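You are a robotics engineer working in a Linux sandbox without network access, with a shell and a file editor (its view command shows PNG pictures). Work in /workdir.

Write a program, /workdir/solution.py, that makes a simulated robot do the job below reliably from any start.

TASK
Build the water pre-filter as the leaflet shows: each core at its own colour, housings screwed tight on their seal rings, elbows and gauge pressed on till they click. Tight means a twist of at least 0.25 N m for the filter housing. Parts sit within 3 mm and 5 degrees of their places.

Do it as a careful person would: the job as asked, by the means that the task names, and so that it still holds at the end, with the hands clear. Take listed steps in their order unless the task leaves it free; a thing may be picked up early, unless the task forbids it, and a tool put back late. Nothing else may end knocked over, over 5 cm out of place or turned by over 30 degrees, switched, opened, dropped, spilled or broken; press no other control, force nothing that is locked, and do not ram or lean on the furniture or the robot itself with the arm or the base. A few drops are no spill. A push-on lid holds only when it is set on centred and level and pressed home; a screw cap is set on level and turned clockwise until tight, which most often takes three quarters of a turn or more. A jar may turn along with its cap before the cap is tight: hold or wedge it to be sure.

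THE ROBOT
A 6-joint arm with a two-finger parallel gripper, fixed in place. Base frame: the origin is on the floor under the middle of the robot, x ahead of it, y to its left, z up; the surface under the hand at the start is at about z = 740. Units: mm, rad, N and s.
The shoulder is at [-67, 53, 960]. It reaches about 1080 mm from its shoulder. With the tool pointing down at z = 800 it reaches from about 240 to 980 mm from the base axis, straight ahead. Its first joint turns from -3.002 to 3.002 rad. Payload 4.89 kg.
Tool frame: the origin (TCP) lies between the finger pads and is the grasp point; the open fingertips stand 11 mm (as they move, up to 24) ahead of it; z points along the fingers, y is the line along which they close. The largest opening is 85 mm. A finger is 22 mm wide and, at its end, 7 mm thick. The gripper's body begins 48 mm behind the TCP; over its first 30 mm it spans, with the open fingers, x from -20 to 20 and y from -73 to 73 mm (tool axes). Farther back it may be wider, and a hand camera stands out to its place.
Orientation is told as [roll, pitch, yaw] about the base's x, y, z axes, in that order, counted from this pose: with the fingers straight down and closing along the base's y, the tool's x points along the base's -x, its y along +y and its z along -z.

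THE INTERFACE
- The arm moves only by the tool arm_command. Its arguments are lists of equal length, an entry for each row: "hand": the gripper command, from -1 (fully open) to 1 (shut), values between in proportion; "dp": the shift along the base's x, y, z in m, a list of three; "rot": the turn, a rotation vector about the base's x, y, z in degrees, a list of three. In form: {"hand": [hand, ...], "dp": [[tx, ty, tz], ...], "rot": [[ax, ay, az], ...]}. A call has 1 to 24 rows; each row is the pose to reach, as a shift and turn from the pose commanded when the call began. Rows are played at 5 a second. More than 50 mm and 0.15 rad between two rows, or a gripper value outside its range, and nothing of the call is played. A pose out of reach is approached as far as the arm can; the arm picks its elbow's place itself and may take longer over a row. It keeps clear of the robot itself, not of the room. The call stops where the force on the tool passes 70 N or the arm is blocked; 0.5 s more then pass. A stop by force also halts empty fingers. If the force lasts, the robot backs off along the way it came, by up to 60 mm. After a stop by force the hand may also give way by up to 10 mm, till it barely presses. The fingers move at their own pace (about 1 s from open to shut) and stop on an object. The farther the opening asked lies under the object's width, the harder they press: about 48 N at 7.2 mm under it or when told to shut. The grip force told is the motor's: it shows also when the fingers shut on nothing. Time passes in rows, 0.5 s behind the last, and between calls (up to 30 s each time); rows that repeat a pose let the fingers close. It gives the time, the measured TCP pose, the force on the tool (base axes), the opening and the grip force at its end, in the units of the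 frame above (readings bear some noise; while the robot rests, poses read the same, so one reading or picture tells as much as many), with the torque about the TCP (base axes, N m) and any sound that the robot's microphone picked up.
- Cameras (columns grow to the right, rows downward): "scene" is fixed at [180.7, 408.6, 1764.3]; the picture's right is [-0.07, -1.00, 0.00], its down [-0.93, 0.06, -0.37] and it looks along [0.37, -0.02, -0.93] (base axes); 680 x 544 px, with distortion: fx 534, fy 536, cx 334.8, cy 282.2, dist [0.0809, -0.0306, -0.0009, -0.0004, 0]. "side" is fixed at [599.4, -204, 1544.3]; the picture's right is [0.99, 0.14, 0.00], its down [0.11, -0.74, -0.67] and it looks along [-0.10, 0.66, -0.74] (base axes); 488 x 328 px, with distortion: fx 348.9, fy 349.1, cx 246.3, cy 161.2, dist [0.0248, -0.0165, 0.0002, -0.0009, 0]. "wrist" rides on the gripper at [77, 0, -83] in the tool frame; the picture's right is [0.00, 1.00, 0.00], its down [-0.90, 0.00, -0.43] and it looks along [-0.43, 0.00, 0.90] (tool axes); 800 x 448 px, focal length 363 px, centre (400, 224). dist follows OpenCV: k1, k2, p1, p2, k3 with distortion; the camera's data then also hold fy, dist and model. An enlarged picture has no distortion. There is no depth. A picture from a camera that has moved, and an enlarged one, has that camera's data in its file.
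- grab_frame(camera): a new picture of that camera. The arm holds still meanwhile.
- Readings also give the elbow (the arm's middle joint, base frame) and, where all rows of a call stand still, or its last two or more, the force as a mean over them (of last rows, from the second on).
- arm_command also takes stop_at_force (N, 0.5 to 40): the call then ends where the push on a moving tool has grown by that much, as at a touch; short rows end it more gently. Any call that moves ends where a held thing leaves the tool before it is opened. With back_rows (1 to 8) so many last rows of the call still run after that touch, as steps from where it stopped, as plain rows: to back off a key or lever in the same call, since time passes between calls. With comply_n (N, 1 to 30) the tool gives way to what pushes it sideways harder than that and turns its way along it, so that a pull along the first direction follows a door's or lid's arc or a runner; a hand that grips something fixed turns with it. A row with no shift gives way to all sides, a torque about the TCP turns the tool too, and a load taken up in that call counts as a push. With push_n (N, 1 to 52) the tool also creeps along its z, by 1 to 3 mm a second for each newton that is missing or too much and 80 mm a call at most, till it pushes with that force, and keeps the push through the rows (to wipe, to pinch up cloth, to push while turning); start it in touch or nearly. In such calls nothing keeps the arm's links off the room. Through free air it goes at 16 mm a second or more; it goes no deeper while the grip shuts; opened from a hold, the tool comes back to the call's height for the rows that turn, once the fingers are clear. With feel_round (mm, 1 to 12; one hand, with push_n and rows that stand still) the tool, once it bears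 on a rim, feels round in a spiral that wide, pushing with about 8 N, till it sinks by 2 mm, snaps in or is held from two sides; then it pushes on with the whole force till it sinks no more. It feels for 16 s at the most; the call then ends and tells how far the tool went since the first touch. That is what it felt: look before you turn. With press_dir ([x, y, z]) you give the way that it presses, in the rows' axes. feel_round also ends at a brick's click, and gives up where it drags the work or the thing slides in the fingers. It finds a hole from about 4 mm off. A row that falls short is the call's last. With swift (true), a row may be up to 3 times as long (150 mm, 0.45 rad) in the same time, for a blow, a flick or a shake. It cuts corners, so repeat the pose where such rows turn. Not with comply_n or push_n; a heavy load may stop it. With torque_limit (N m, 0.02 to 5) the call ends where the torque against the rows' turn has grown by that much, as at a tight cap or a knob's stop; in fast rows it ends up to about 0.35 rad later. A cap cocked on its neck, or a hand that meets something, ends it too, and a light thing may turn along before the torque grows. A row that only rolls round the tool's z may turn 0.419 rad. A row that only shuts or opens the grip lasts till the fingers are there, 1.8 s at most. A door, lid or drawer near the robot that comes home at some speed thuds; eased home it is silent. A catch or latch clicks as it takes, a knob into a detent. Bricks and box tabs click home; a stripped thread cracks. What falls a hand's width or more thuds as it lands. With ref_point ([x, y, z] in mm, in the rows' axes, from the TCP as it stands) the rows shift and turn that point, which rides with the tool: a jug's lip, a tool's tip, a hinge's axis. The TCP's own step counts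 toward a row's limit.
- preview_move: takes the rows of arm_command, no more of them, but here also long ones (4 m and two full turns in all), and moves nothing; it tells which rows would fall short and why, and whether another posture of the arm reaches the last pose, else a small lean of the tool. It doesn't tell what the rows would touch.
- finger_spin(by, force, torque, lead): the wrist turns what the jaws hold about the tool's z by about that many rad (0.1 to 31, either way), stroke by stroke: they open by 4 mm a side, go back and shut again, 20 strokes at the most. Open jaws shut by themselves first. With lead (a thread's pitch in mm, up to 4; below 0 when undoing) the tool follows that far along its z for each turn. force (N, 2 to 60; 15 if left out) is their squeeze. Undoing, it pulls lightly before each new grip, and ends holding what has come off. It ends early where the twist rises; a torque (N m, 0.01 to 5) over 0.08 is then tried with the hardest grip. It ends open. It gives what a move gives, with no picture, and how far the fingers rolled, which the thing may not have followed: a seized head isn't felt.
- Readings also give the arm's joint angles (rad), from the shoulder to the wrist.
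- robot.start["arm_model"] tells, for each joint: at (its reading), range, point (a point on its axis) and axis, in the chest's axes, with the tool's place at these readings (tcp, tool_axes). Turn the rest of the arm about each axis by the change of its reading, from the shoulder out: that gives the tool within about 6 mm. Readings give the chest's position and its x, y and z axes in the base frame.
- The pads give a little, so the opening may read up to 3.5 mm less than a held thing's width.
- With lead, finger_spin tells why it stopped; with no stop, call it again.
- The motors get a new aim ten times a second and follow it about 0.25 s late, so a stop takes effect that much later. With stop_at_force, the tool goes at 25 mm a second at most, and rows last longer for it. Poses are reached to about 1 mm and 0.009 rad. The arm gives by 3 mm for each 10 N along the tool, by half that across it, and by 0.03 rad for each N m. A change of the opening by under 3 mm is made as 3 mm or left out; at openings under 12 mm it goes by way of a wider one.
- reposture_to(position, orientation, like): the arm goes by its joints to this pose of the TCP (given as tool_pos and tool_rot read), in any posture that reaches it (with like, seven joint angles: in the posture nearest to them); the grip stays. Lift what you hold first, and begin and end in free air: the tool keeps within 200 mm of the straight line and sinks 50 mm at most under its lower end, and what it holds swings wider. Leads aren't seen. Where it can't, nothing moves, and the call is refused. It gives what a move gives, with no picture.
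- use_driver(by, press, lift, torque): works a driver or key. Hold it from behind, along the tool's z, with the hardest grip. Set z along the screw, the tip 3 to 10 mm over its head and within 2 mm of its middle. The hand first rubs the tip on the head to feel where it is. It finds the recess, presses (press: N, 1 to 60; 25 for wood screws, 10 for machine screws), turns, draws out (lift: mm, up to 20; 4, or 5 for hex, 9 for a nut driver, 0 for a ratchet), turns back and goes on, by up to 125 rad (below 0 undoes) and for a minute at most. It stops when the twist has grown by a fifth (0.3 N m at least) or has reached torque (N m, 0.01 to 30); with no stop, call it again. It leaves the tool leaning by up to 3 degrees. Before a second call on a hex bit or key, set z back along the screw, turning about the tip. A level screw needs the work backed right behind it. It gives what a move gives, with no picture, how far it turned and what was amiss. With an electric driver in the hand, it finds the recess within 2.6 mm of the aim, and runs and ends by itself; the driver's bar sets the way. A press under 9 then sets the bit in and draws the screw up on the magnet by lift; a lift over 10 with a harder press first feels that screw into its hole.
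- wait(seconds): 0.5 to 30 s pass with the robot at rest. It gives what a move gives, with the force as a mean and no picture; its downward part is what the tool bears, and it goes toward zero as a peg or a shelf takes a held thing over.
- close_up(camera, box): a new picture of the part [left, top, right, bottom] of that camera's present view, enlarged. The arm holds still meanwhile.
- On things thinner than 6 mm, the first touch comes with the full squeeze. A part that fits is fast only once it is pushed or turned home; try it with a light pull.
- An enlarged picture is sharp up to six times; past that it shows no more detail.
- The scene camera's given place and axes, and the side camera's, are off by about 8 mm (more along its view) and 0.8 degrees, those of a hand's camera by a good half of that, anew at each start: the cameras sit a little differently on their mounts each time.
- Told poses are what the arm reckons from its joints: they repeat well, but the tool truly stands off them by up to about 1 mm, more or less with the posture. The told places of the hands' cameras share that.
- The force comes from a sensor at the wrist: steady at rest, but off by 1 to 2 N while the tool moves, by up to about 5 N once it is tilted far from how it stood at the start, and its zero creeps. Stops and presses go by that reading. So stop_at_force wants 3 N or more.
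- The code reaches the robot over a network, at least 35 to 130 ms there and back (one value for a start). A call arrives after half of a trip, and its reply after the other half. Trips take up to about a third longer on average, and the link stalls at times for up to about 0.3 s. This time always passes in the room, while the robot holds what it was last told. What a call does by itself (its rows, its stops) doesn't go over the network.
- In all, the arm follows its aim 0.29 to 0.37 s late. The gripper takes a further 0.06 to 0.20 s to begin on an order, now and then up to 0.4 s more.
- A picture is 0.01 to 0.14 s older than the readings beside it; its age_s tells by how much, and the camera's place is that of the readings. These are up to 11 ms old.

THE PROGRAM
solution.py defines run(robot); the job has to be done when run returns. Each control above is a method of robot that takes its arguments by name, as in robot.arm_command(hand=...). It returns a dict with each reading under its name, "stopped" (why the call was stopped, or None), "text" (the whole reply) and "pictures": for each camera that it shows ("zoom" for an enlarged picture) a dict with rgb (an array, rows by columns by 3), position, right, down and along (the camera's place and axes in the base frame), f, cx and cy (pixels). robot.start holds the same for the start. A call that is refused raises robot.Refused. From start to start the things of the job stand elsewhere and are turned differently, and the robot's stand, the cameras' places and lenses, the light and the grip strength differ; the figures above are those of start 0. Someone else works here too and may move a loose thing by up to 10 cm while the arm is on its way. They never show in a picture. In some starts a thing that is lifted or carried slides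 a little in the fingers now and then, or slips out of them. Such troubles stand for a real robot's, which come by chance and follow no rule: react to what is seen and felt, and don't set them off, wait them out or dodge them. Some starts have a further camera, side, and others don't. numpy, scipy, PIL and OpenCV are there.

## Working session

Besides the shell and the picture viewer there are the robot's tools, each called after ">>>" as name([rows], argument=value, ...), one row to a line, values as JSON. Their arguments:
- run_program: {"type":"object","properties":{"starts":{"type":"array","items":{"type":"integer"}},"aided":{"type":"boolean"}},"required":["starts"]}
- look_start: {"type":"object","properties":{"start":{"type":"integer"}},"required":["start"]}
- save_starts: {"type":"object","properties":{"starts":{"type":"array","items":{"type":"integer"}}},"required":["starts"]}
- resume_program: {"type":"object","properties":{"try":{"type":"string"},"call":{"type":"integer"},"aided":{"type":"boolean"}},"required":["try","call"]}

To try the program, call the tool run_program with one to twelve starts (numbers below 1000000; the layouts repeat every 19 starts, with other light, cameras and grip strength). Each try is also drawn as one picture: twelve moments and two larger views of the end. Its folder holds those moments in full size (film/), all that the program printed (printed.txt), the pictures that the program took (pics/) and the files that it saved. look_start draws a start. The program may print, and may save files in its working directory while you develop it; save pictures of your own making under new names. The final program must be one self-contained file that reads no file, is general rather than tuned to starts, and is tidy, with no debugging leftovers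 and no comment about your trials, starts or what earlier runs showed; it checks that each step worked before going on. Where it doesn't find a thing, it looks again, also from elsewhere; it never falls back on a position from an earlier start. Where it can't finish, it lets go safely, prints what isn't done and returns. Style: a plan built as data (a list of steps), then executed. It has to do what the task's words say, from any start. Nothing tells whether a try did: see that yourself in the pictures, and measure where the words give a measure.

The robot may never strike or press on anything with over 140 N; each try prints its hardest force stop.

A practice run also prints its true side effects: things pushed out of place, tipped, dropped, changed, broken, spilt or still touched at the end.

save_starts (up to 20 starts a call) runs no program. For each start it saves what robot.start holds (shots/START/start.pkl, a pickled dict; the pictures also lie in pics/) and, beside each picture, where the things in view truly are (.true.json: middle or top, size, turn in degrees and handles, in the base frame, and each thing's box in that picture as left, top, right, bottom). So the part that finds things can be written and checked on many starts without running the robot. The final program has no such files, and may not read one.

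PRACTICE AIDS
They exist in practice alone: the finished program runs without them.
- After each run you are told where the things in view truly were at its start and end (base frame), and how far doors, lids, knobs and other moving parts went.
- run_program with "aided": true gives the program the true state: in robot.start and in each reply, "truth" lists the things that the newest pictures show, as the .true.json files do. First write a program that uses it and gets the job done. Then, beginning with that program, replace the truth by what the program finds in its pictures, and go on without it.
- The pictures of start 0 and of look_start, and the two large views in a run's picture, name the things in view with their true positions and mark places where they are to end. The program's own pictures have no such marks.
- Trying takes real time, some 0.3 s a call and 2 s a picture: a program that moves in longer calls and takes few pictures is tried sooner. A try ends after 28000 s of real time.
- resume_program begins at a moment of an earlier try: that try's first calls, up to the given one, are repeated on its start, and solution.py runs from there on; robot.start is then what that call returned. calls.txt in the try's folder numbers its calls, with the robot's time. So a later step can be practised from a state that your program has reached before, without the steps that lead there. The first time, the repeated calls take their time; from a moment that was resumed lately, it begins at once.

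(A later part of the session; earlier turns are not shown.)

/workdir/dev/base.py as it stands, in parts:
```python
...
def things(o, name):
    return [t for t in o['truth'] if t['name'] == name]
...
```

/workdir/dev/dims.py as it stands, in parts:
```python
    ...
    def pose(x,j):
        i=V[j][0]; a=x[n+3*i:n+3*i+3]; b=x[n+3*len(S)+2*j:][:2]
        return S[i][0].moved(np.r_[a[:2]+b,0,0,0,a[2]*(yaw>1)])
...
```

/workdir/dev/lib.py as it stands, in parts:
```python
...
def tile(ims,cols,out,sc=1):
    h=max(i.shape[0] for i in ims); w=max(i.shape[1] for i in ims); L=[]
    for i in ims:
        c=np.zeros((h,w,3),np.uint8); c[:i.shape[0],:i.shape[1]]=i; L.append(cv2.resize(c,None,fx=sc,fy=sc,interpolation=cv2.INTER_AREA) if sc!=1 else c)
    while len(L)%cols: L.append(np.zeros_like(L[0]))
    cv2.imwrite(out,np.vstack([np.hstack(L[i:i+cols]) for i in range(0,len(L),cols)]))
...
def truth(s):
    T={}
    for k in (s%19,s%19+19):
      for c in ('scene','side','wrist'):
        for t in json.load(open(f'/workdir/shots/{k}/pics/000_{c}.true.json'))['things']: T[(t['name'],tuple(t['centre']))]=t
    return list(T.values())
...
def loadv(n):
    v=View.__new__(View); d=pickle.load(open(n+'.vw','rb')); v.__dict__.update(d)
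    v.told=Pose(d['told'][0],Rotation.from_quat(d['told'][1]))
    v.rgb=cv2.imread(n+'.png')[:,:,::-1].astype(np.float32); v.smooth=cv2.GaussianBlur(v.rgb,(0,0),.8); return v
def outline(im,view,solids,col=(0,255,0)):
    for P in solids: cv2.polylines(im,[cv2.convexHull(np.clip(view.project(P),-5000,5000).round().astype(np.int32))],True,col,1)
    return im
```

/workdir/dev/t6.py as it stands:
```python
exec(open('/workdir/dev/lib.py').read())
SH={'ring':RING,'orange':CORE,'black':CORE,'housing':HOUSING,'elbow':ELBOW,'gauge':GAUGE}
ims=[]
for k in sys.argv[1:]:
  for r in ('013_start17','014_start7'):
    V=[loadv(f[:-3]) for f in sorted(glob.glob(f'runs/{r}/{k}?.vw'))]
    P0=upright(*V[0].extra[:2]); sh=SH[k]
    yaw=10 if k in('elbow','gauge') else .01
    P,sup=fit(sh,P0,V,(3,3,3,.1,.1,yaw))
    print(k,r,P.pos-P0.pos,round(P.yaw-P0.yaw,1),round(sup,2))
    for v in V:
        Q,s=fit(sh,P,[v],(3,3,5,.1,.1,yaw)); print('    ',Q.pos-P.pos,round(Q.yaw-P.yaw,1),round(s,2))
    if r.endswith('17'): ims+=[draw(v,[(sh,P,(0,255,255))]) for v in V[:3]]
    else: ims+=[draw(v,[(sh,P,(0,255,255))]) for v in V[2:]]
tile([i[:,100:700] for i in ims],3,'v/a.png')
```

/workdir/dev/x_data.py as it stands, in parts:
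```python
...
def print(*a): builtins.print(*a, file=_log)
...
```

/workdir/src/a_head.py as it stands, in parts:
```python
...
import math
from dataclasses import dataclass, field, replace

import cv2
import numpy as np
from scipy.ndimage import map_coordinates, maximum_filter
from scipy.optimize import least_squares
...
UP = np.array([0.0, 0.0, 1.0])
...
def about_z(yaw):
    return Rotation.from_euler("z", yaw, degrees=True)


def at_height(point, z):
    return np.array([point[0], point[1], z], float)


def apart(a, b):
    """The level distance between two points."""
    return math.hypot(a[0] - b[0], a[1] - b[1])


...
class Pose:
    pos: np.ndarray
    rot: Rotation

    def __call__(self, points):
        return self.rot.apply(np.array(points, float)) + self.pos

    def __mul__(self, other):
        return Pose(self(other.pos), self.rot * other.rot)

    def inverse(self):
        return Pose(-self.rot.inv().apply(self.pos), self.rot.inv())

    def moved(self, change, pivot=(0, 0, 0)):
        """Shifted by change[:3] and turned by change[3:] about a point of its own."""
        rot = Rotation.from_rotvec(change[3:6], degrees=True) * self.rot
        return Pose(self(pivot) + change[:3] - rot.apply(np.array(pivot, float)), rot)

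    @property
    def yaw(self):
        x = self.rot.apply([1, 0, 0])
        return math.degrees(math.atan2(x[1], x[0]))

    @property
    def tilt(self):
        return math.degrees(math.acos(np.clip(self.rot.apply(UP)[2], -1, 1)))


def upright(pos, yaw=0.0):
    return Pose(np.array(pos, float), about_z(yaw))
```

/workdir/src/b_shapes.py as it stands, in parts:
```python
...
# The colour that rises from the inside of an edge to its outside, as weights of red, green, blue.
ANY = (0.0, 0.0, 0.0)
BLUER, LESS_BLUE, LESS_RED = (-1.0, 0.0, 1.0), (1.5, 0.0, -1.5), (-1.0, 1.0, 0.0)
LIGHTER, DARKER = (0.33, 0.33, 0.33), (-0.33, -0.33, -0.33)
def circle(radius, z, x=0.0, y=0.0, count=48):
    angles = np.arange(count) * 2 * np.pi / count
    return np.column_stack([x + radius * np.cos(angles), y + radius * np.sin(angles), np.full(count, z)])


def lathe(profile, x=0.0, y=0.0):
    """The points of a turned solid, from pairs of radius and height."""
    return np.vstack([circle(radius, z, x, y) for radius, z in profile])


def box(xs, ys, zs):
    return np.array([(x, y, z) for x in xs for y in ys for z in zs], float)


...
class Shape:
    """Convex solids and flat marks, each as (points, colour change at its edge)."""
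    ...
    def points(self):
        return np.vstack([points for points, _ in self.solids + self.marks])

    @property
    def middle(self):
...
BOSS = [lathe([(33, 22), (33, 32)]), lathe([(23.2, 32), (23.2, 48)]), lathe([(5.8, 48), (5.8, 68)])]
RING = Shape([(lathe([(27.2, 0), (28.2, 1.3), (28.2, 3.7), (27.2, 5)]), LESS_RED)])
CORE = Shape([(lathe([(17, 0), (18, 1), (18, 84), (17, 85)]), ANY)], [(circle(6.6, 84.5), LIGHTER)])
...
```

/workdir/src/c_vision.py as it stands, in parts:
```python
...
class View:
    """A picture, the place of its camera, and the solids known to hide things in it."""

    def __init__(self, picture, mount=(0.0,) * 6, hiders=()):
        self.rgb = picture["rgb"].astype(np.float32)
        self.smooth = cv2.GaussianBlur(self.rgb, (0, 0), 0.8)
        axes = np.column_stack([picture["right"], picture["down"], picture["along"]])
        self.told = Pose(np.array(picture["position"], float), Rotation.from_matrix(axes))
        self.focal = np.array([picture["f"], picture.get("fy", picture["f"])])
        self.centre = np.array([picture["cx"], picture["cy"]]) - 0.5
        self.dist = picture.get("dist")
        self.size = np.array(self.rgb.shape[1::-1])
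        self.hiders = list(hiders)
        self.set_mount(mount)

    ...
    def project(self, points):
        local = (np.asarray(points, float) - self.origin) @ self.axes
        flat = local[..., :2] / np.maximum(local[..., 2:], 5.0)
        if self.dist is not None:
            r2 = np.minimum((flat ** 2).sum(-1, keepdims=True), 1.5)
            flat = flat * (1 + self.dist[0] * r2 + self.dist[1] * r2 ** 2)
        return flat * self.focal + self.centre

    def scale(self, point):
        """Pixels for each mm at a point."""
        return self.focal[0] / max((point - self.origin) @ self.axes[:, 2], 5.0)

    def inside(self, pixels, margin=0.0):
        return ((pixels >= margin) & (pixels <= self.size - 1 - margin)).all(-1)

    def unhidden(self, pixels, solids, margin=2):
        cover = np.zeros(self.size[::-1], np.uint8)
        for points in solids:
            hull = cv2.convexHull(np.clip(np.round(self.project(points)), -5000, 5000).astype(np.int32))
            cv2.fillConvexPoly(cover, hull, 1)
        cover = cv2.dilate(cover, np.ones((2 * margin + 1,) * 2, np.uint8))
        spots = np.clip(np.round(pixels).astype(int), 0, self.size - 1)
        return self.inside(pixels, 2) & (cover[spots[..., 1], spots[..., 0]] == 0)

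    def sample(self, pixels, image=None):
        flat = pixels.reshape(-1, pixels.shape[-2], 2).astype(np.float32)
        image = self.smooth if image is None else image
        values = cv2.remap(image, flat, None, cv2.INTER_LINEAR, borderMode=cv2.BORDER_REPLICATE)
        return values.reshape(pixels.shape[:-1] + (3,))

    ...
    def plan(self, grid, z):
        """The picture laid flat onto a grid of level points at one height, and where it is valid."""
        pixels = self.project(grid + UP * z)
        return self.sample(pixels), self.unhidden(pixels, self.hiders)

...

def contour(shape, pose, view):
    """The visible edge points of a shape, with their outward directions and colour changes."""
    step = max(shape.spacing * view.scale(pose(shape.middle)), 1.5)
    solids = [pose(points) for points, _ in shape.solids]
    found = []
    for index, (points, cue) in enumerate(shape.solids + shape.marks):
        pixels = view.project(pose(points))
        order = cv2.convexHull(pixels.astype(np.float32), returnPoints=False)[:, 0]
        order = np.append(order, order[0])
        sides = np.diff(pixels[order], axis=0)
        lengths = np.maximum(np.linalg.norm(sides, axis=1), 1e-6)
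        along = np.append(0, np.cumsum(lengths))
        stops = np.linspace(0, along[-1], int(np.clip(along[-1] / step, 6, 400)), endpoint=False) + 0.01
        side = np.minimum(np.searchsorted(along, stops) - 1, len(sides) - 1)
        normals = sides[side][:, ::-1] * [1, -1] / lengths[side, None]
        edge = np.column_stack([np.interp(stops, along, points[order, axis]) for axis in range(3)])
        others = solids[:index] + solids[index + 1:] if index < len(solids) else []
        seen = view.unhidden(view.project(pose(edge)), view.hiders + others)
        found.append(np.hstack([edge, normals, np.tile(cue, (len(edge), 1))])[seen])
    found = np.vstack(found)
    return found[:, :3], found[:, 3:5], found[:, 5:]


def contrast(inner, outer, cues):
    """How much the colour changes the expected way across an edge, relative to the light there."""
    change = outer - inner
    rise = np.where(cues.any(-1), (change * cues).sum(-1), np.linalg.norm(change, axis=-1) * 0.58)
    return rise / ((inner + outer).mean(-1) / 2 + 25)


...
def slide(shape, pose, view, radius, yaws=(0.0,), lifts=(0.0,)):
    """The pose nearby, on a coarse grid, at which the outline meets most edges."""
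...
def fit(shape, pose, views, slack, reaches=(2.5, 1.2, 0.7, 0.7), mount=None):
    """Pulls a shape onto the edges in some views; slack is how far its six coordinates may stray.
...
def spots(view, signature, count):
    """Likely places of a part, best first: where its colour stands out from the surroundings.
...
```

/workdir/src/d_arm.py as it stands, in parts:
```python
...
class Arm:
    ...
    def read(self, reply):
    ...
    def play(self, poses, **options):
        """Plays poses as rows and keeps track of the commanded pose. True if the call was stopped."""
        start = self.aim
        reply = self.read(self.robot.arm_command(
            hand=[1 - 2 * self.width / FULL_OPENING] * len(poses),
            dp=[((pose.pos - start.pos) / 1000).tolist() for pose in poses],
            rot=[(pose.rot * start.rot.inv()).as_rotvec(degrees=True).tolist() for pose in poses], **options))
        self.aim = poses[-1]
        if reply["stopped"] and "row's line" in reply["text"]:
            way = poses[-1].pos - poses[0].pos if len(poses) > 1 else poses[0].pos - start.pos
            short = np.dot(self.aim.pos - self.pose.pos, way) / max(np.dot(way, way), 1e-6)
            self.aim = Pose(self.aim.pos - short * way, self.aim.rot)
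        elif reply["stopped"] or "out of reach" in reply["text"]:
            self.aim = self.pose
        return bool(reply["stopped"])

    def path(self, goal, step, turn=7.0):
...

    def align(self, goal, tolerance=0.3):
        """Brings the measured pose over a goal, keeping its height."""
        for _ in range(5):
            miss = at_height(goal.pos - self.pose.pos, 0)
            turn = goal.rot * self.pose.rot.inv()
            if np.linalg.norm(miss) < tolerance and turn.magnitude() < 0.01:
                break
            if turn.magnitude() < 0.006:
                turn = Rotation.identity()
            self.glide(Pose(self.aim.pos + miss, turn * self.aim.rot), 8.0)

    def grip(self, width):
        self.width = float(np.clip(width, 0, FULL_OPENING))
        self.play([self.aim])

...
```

View /workdir/v/a.png

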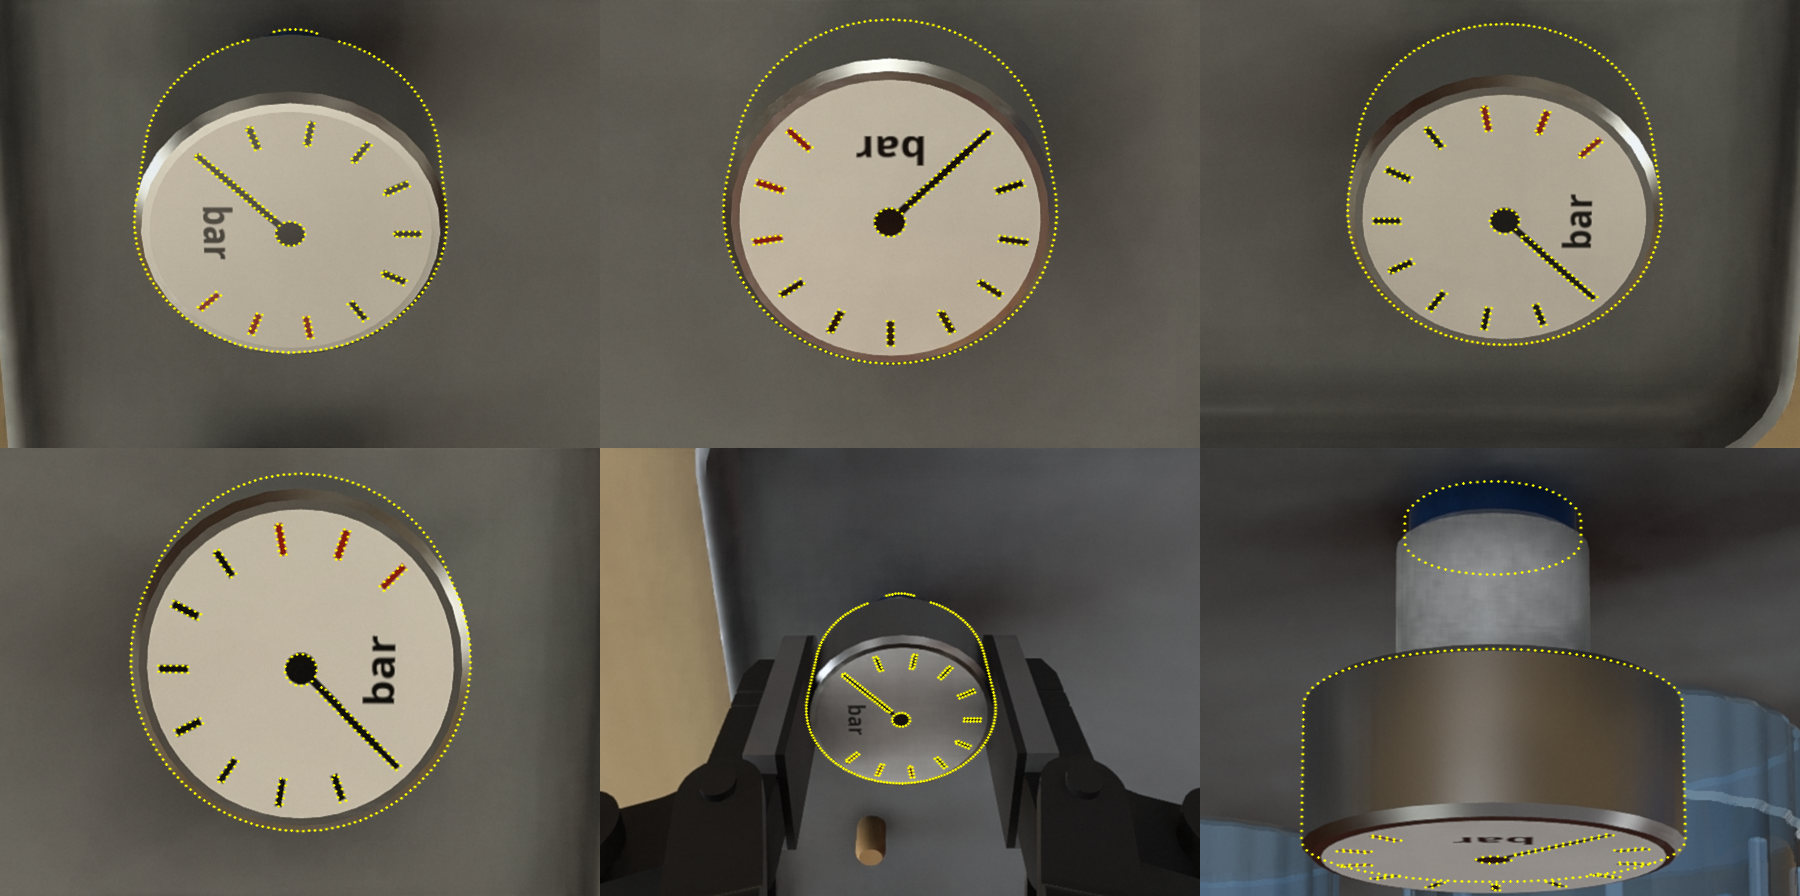

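```bash
cd /workdir && python - <<'E'
s=open('src/b_shapes.py').read()
i=s.index('RING = Shape')
s=s[:i]+'''RING = Shape([(lathe([(27.3, 0), (28.1, 1.3), (28.1, 4.1), (27.3, 5.4)]), LESS_RED)])
CORE = Shape([(lathe([(17.2, 0), (17.9, 0.7), (17.9, 3.2)]), ANY),
              (lathe([(17.4, 3.2), (17.4, 81)]), ANY),
              (lathe([(17.9, 81), (17.9, 84.1), (17.2, 84.8)]), ANY)], [(circle(6.6, 84), LIGHTER)])
HOUSING = Shape([(lathe([(29, 0), (29, 16)]), LESS_BLUE),
                 (lathe([(26.8, 16), (27.1, 95.5), (24.9, 100)]), LESS_BLUE)], spacing=2.0)
COLLET = lathe([(8.1, 0), (8.8, 0.7), (8.8, 3.4)])
ELBOW = Shape([(COLLET, ANY),
               (lathe([(9, 3.4), (9.8, 4.2), (9.8, 14.8), (9, 16.3)]), ANY),
               (lathe([(9, 14.8), (9, 30.2), (8.25, 32.4), (7.4, 33.4)]), ANY),
               (lathe([(8.5, 0), (8.5, 18), (7.8, 18.75)])[:, [0, 2, 1]] + 25 * UP, ANY),
               (lathe([(6.8, 18.75), (6.8, 21.3), (6.1, 22)])[:, [0, 2, 1]] + 25 * UP, ANY)], spacing=0.8)
TICKS = [about_z(90 + 27 * i).apply(box((12.5, 15.7), (-0.4, 0.4), [36])) for i in range(-5, 5)]
NEEDLE = about_z(-135).apply(box((3, 15.6), (-0.4, 0.4), [36]))
GAUGE = Shape([(COLLET, ANY), (lathe([(9, 3.4), (9.8, 4.2), (9.8, 20.6)]), ANY),
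               (lathe([(18.9, 20.6), (18.9, 34.8), (18, 36)]), ANY)],
              [(mark, LIGHTER) for mark in TICKS + [NEEDLE, circle(1.75, 36)]], 0.8)
'''
s=s.replace('''    @property
    def middle(self):
        return UP * self.points[:, 2].max() / 2
''','''    @property
    def height(self):
        return self.points[:, 2].max()

    @property
    def middle(self):
        return UP * self.height / 2

    def placed(self, pose):
        return [pose(points) for points, _ in self.solids]
''')
open('src/b_shapes.py','w').write(s)

s=open('src/c_vision.py').read()
s=s.replace('''    """A picture, the place of its camera, and the solids known to hide things in it."""

    def __init__(self, picture, mount=(0.0,) * 6, hiders=()):''','''    """A picture, the place of its camera, and the parts of it where things are known to be hidden."""

    def __init__(self, picture, mount=(0.0,) * 6):''')
s=s.replace("        self.hiders = list(hiders)\n","        self.cover = np.zeros(self.rgb.shape[:2], np.uint8)\n")
i=s.index('    def unhidden'); j=s.index('    def sample')
s=s[:i]+'''    def behind(self, solids):
        """The same view, in which some more solids hide things."""
        view = copy.copy(self)
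        view.cover = self.cover.copy()
        for points in solids:
            hull = cv2.convexHull(np.clip(np.round(self.project(points)), -5000, 5000).astype(np.int32))
            cv2.fillConvexPoly(view.cover, hull, 1)
            cv2.polylines(view.cover, [hull], True, 1, 4)
        return view

    def sees(self, pixels):
        cells = np.clip(np.round(pixels).astype(int), 0, self.size - 1)
        return self.inside(pixels, 2) & (self.cover[cells[..., 1], cells[..., 0]] == 0)

'''+s[j:]
s=s.replace("self.unhidden(pixels, self.hiders)","self.sees(pixels)")
i=s.index('def contour'); j=s.index('def contrast')
s=s[:i]+'''def contour(shape, pose, view):
    """The visible edge points of a shape, with their outward directions and colour changes."""
    step = max(shape.spacing * view.scale(pose(shape.middle)), 1.5)
    edges, hulls = [], []
    for points, cue in shape.solids + shape.marks:
        pixels = view.project(pose(points))
        order = cv2.convexHull(pixels.astype(np.float32), returnPoints=False)[:, 0]
        order = np.append(order, order[0])
        sides = np.diff(pixels[order], axis=0)
        lengths = np.maximum(np.linalg.norm(sides, axis=1), 1e-6)
        normals = sides[:, ::-1] * [1, -1] / lengths[:, None]
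        along = np.append(0, np.cumsum(lengths))
        stops = np.linspace(0, along[-1], int(np.clip(along[-1] / step, 6, 400)), endpoint=False) + 0.01
        side = np.minimum(np.searchsorted(along, stops) - 1, len(sides) - 1)
        edge = np.column_stack([np.interp(stops, along, points[order, axis]) for axis in range(3)])
        edges.append(np.hstack([edge, normals[side], np.tile(cue, (len(edge), 1))]))
        hulls.append((normals, (normals * pixels[order[:-1]]).sum(1)))
    owners = np.repeat(np.arange(len(edges)), [len(edge) for edge in edges])
    edges = np.vstack(edges)
    pixels = view.project(pose(edges[:, :3]))
    seen = view.sees(pixels)
    for index, (normals, offsets) in enumerate(hulls[:len(shape.solids)]):
        seen &= (owners == index) | (owners >= len(shape.solids)) | ((pixels @ normals.T - offsets).max(1) > 1)
    return edges[seen, :3], edges[seen, 3:5], edges[seen, 5:]


'''+s[j:]
s=s.replace('''        self.solids + self.marks])

''','XX')
open('src/c_vision.py','w').write(s)

s=open('src/b_shapes.py').read()
s=s.replace("    @property\n    def points","    @cached_property\n    def points")
open('src/b_shapes.py','w').write(s)
s=open('src/a_head.py').read()
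s=s.replace("from dataclasses import dataclass, field, replace\n","from dataclasses import dataclass, field, replace\nfrom functools import cached_property\n").replace("map_coordinates, ","")
open('src/a_head.py','w').write(s)

s=open('src/d_arm.py').read()
s=s.replace('''        elif reply["stopped"] or "out of reach" in reply["text"]:
            self.aim = self.pose
        return bool(reply["stopped"])
''','''        elif stopped:
            self.aim = self.pose
        return stopped
''').replace('''        self.aim = poses[-1]
''','''        self.aim = poses[-1]
        stopped = bool(reply["stopped"]) or "out of reach" in reply["text"]
''')
i=s.index('    def align'); j=s.index('    def grip')
s=s[:i]+s[j:]
open('src/d_arm.py','w').write(s)

s=open('dev/lib.py').read()
s=s.replace("v.smooth=cv2.GaussianBlur(v.rgb,(0,0),.8); return v","v.smooth=cv2.GaussianBlur(v.rgb,(0,0),.8)\n    if 'hiders' in d: v.cover=np.zeros(v.rgb.shape[:2],np.uint8); v=v.behind(d['hiders'])\n    return v")
open('dev/lib.py','w').write(s)
E
python dev/t6.py ring orange housing elbow gauge; python - <<'E'
exec(open('/workdir/dev/lib.py').read())
for s in range(19):
    T=truth(s); m=[t for t in T if 'manif' in t['name']][0]; M=upright(m['centre'],m['yaw']); M.pos=at_height(M((0,10.7,0)),740)
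    B=[M((x,0,0)) for x in (-82,0,82)]
    az=math.degrees(math.atan2(M.pos[1],M.pos[0])); r=math.hypot(*M.pos[:2])
    pol=lambda k:[(round(math.degrees(math.atan2(t['centre'][1],t['centre'][0]))-az),round(math.hypot(*t['centre'][:2])-r)) for t in T if any(x in t['name'] for x in k) and 'tray' not in t['name']]
    a=np.array(pol(['ring','core'])); b=np.array(pol(['hous','elbow','gauge']))
    print(s,round(az),round(r),'fit-boss',round(min(apart(t['centre'],b) for t in T if 'elbow' in t['name'] or 'gauge' in t['name'] for b in B)),a.min(0),a.max(0),b.min(0),b.max(0),len(a),len(b))
E
```

```text
ring 013_start17 [ 0.72  1.32 -0.25] -0.0 0.99
     [0.03 0.18 0.65] 0.0 0.99
     [-0.26  0.59  0.56] 0.0 1.0
     [-0.21 -0.24  0.81] -0.0 1.0
     [-0.05 -0.41  0.48] 0.0 1.0
     [ 0.01 -0.07  0.49] 0.0 1.0
ring 014_start7 [-0.42 -0.96 -0.22] -0.0 0.9
     [-0.04  0.07  0.58] 0.0 1.0
     [0.05 0.88 0.8 ] 0.0 1.0
     [-0.19 -0.19  0.34] 0.0 1.0
     [ 0.21 -0.76  1.03] 0.0 0.99
     [0.05 0.13 0.54] 0.0 1.0
orange 013_start17 [ 1.3   1.21 -0.13] 0.0 0.98
     [-0.06  0.04  0.04] 0.0 1.0
     [ 0.17 -0.02 -0.09] 0.0 0.94
     [ 0.15  0.07 -0.23] -0.0 0.99
     [-0.22  0.12 -0.27] -0.0 0.99
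     [-0.15  0.24 -0.38] 0.0 0.99
orange 014_start7 [ 0.3  -1.02 -0.48] 0.0 0.96
     [ 0.15 -0.05 -0.13] 0.0 1.0
     [ 0.07 -0.03  0.1 ] -0.0 0.96
     [-0.12  0.01 -0.21] 0.0 0.99
     [-0.32 -0.06 -0.  ] 0.0 0.98
     [ 0.29  0.12 -0.01] 0.0 0.95
housing 013_start17 [ 1.09  1.34 -0.2 ] 0.0 0.68
     [ 0.   -0.01 -0.06] 0.0 0.79
     [ 0.6  -0.48 -0.53] 0.0 0.61
     [ 0.08  0.06 -0.03] -0.0 0.87
     [-0.5   0.04 -0.43] 0.0 0.65
     [-0.08 -0.15  0.36] -0.0 0.68
housing 014_start7 [-0.4  -1.23 -0.47] 0.0 0.65
     [-0.02  0.01  0.1 ] 0.0 0.75
     [ 0.84 -0.44 -0.61] 0.0 0.62
     [ 0.02  0.09 -0.21] 0.0 0.75
     [-0.39 -0.22  0.09] 0.0 0.63
     [0.12 0.   0.22] 0.0 0.74
elbow 013_start17 [ 1.14  1.29 -0.31] 0.1 0.99
     [-0.05  0.17  0.36] 0.4 0.99
     [ 0.28 -0.03 -0.06] 0.3 0.95
     [ 0.1   0.15 -0.42] 0.1 1.0
     [-0.35 -0.13 -0.2 ] -0.2 0.99
     [ 0.02 -0.07 -0.01] 0.2 0.99
elbow 014_start7 [-0.79 -1.01 -0.35] -0.1 0.97
     [-0.14  0.09  0.4 ] 0.4 0.98
     [0.23 0.05 0.02] 0.3 0.9
     [ 0.02 -0.   -0.25] -0.0 1.0
     [-0.32 -0.28 -0.03] -0.4 0.99
     [ 0.05  0.11 -0.  ] -0.1 0.99
gauge 013_start17 [0.88 1.05 0.17] 0.1 0.86
     [ 0.68 -0.88 -2.97] -0.1 0.84
     [ 0.56 -0.5  -1.1 ] -0.0 0.9
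     [  4.15   3.81 -12.4 ] -0.0 0.69
     [-0.48  0.43 -1.16] 0.1 0.88
     [ -2.47   2.88 -17.53] 0.0 0.81
gauge 014_start7 [-0.33 -1.69 -0.18] -0.2 0.88
     [ 0.51 -0.5  -2.45] -0.1 0.86
     [ 0.45 -0.1  -0.43] 0.0 0.93
     [ 0.09  0.3  -0.63] -0.0 0.84
     [-0.19 -0.08 -0.28] 0.0 0.81
     [ -2.78   2.48 -17.91] -0.0 0.78
0 37 682 fit-boss 179 [ 24 -14] [ 37 125] [-26  27] [-13 195] 6 6
1 45 769 fit-boss 261 [ 18 -57] [ 32 123] [-30 -33] [-17 136] 6 6
2 46 748 fit-boss 258 [15  0] [ 28 174] [-30  32] [-19 202] 6 6
3 48 603 fit-boss 162 [22 63] [ 37 252] [-29   8] [-14 176] 6 6
4 54 735 fit-boss 265 [14 -4] [ 27 179] [-32 -28] [-19 141] 6 6
5 51 792 fit-boss 231 [17 24] [ 28 189] [-27 -35] [-16 132] 6 6
6 43 721 fit-boss 221 [19 16] [ 32 187] [-27  15] [-15 184] 6 6
7 49 652 fit-boss 218 [16 28] [ 30 207] [-31   5] [-18 174] 6 6
8 39 686 fit-boss 206 [ 19 -62] [ 34 117] [-28  23] [-15 191] 6 6
9 44 599 fit-boss 205 [22 34] [ 36 192] [-32  44] [-18 213] 6 6
10 46 676 fit-boss 255 [15 31] [ 29 202] [-30  60] [-18 229] 6 6
11 47 738 fit-boss 203 [18 34] [ 30 214] [-26  30] [-14 199] 6 6
12 49 710 fit-boss 251 [16 40] [ 29 214] [-30  11] [-18 179] 6 6
13 52 829 fit-boss 225 [ 17 -68] [ 30 120] [ -29 -121] [-17  47] 6 6
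14 42 697 fit-boss 213 [18 58] [ 29 187] [-27 104] [-16 272] 6 6
15 53 705 fit-boss 186 [17 68] [ 29 210] [-30   2] [-18 171] 6 6
16 45 721 fit-boss 201 [ 20 -40] [ 34 135] [-32 -29] [-19 139] 6 6
17 54 614 fit-boss 245 [ 16 100] [ 29 284] [-33  45] [-19 213] 6 6
18 56 604 fit-boss 211 [17 64] [ 32 248] [-36   2] [-22 170] 6 6
```

```bash
cd /workdir && python - <<'E'
s=open('src/b_shapes.py').read()
s=s.replace('''               (lathe([(18.9, 20.6), (18.9, 34.8), (18, 36)]), ANY)],
              [(mark, LIGHTER) for mark in TICKS + [NEEDLE, circle(1.75, 36)]], 0.8)''','''               (lathe([(18.9, 20.6), (18.9, 34)]), ANY), (lathe([(19.9, 33), (19.9, 36)]), UNSURE)],
              [(mark, LIGHTER) for mark in TICKS + [NEEDLE, circle(1.75, 36)]], 0.5)''')
s=s.replace('''ANY = (0.0, 0.0, 0.0)
''','''ANY, UNSURE = (0.0, 0.0, 0.0), (np.nan,) * 3
''')
open('src/b_shapes.py','w').write(s)
s=open('src/c_vision.py').read()
s=s.replace("    seen = view.sees(pixels)\n","    seen = view.sees(pixels) & np.isfinite(edges[:, 5])\n")
open('src/c_vision.py','w').write(s)
E
python dev/t6.py gauge
cat > dev/t10.py <<'E'
exec(open('/workdir/dev/lib.py').read())
SIG={'ring':(RING,12,(redness,[(26,14)],[([(12,14),(36,14)],.6)],0.03),(0,)),
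'core':(CORE,4,(whiteness,[(10,89),(14,89)],[([(2,89)],.5),([(25,89)],.6)],0.04),(0,)),
'gauge':(GAUGE,4,(whiteness,[(7,40),(12,40)],[([(24,40)],.85)],0.1),range(0,360,5)),
'elbow':(ELBOW,4,(whiteness,[(5,30)],[([(26,30)],.85)],0.1),range(0,360,15)),
'housing':(HOUSING,4,(tint,[(18,15),(18,50),(18,90)],[([(38,15),(38,90)],.55),([(70,50)],.75)],0.02),(0,))}
for r,s in (('013_start17',17),('014_start7',7)):
  T=truth(s)
  for i in (0,1):
    v=loadv(f'runs/{r}/survey{i}')
    for k,(sh,z,sig,yaws) in SIG.items():
        t0=time.time(); C=spots(v,sig,10); t1=time.time(); out=''
        for c in C:
            P=slide(sh,upright(at_height(c,740+z)),v,14 if k=='housing' else 8,yaws); P,sup=fit(sh,P,[v],(5,5,2,.1,.1,10))
            d=min(apart(P.pos,t['centre']) for t in T if k in t['name'] and 'tray' not in t['name'])
            out+=f' {sup:.2f}'+(f'[{d:.0f}]' if d<15 else '')
        print(r,i,k,f'{t1-t0:.1f}s {time.time()-t1:.1f}s',out)
E
python dev/t10.py
```

```text
gauge 013_start17 [0.91 0.99 0.31] 0.1 0.89
     [ 0.11 -0.12 -0.16] 0.0 0.9
     [ 0.28 -0.18 -0.52] -0.0 0.93
     [ 0.01 -0.05 -0.08] -0.0 0.8
     [-0.17  0.09 -0.3 ] 0.0 0.89
     [-0.06  0.15 -0.15] 0.0 0.94
gauge 014_start7 [-0.3  -1.68 -0.09] -0.2 0.9
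     [-0.01  0.03 -0.03] 0.0 0.91
     [0.16 0.12 0.12] 0.1 0.95
     [-0.09  0.12  0.08] 0.0 0.86
     [-0.05 -0.21  0.05] 0.0 0.88
     [-0.04 -0.09 -0.09] 0.0 0.94
013_start17 0 ring 0.2s 0.1s  1.00[1] 1.00[0] 1.00[0]
013_start17 0 core 0.2s 0.1s  0.80[1] 0.97[1] 0.98[1]
013_start17 0 gauge 0.2s 2.5s  0.38 0.42 0.26 0.20 0.33 0.29
013_start17 0 elbow 0.2s 0.6s  0.82 0.37 0.65 0.00 0.47 0.37 0.69 0.47 0.57 0.63
013_start17 0 housing 0.4s 0.0s 
013_start17 1 ring 0.1s 0.0s 
013_start17 1 core 0.2s 0.1s  0.44 0.38 0.40
013_start17 1 gauge 0.1s 1.6s  0.26[7] 0.24 0.31 0.31
013_start17 1 elbow 0.2s 0.8s  0.80[6] 0.80[5] 0.68 0.48 0.53 0.52 0.53 0.58 0.50 0.60
013_start17 1 housing 0.4s 0.1s  0.74[3] 0.61[4] 0.52[2]
014_start7 0 ring 0.2s 0.1s  1.00[3] 1.00[2] 1.00[2]
014_start7 0 core 0.2s 0.1s  0.97[2] 0.97[2] 0.97[1]
014_start7 0 gauge 0.2s 2.8s  0.32 0.38 0.30 0.31 0.31 0.18 0.20
014_start7 0 elbow 0.2s 0.6s  0.66 0.68 0.68 0.00 0.63 0.70 0.70 0.33 0.40 0.49
014_start7 0 housing 0.4s 0.0s  0.24
014_start7 1 ring 0.1s 0.0s 
014_start7 1 core 0.2s 0.1s  0.39 0.21 0.36
014_start7 1 gauge 0.2s 1.7s  0.38[1] 0.32 0.24 0.37
014_start7 1 elbow 0.1s 0.7s  0.93[8] 0.87[8] 0.69 0.52 0.50 0.48 0.50 0.40 0.63 0.43
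014_start7 1 housing 0.3s 0.2s  0.71[1] 0.67[1] 0.22 0.56[2] 0.29 0.13
```

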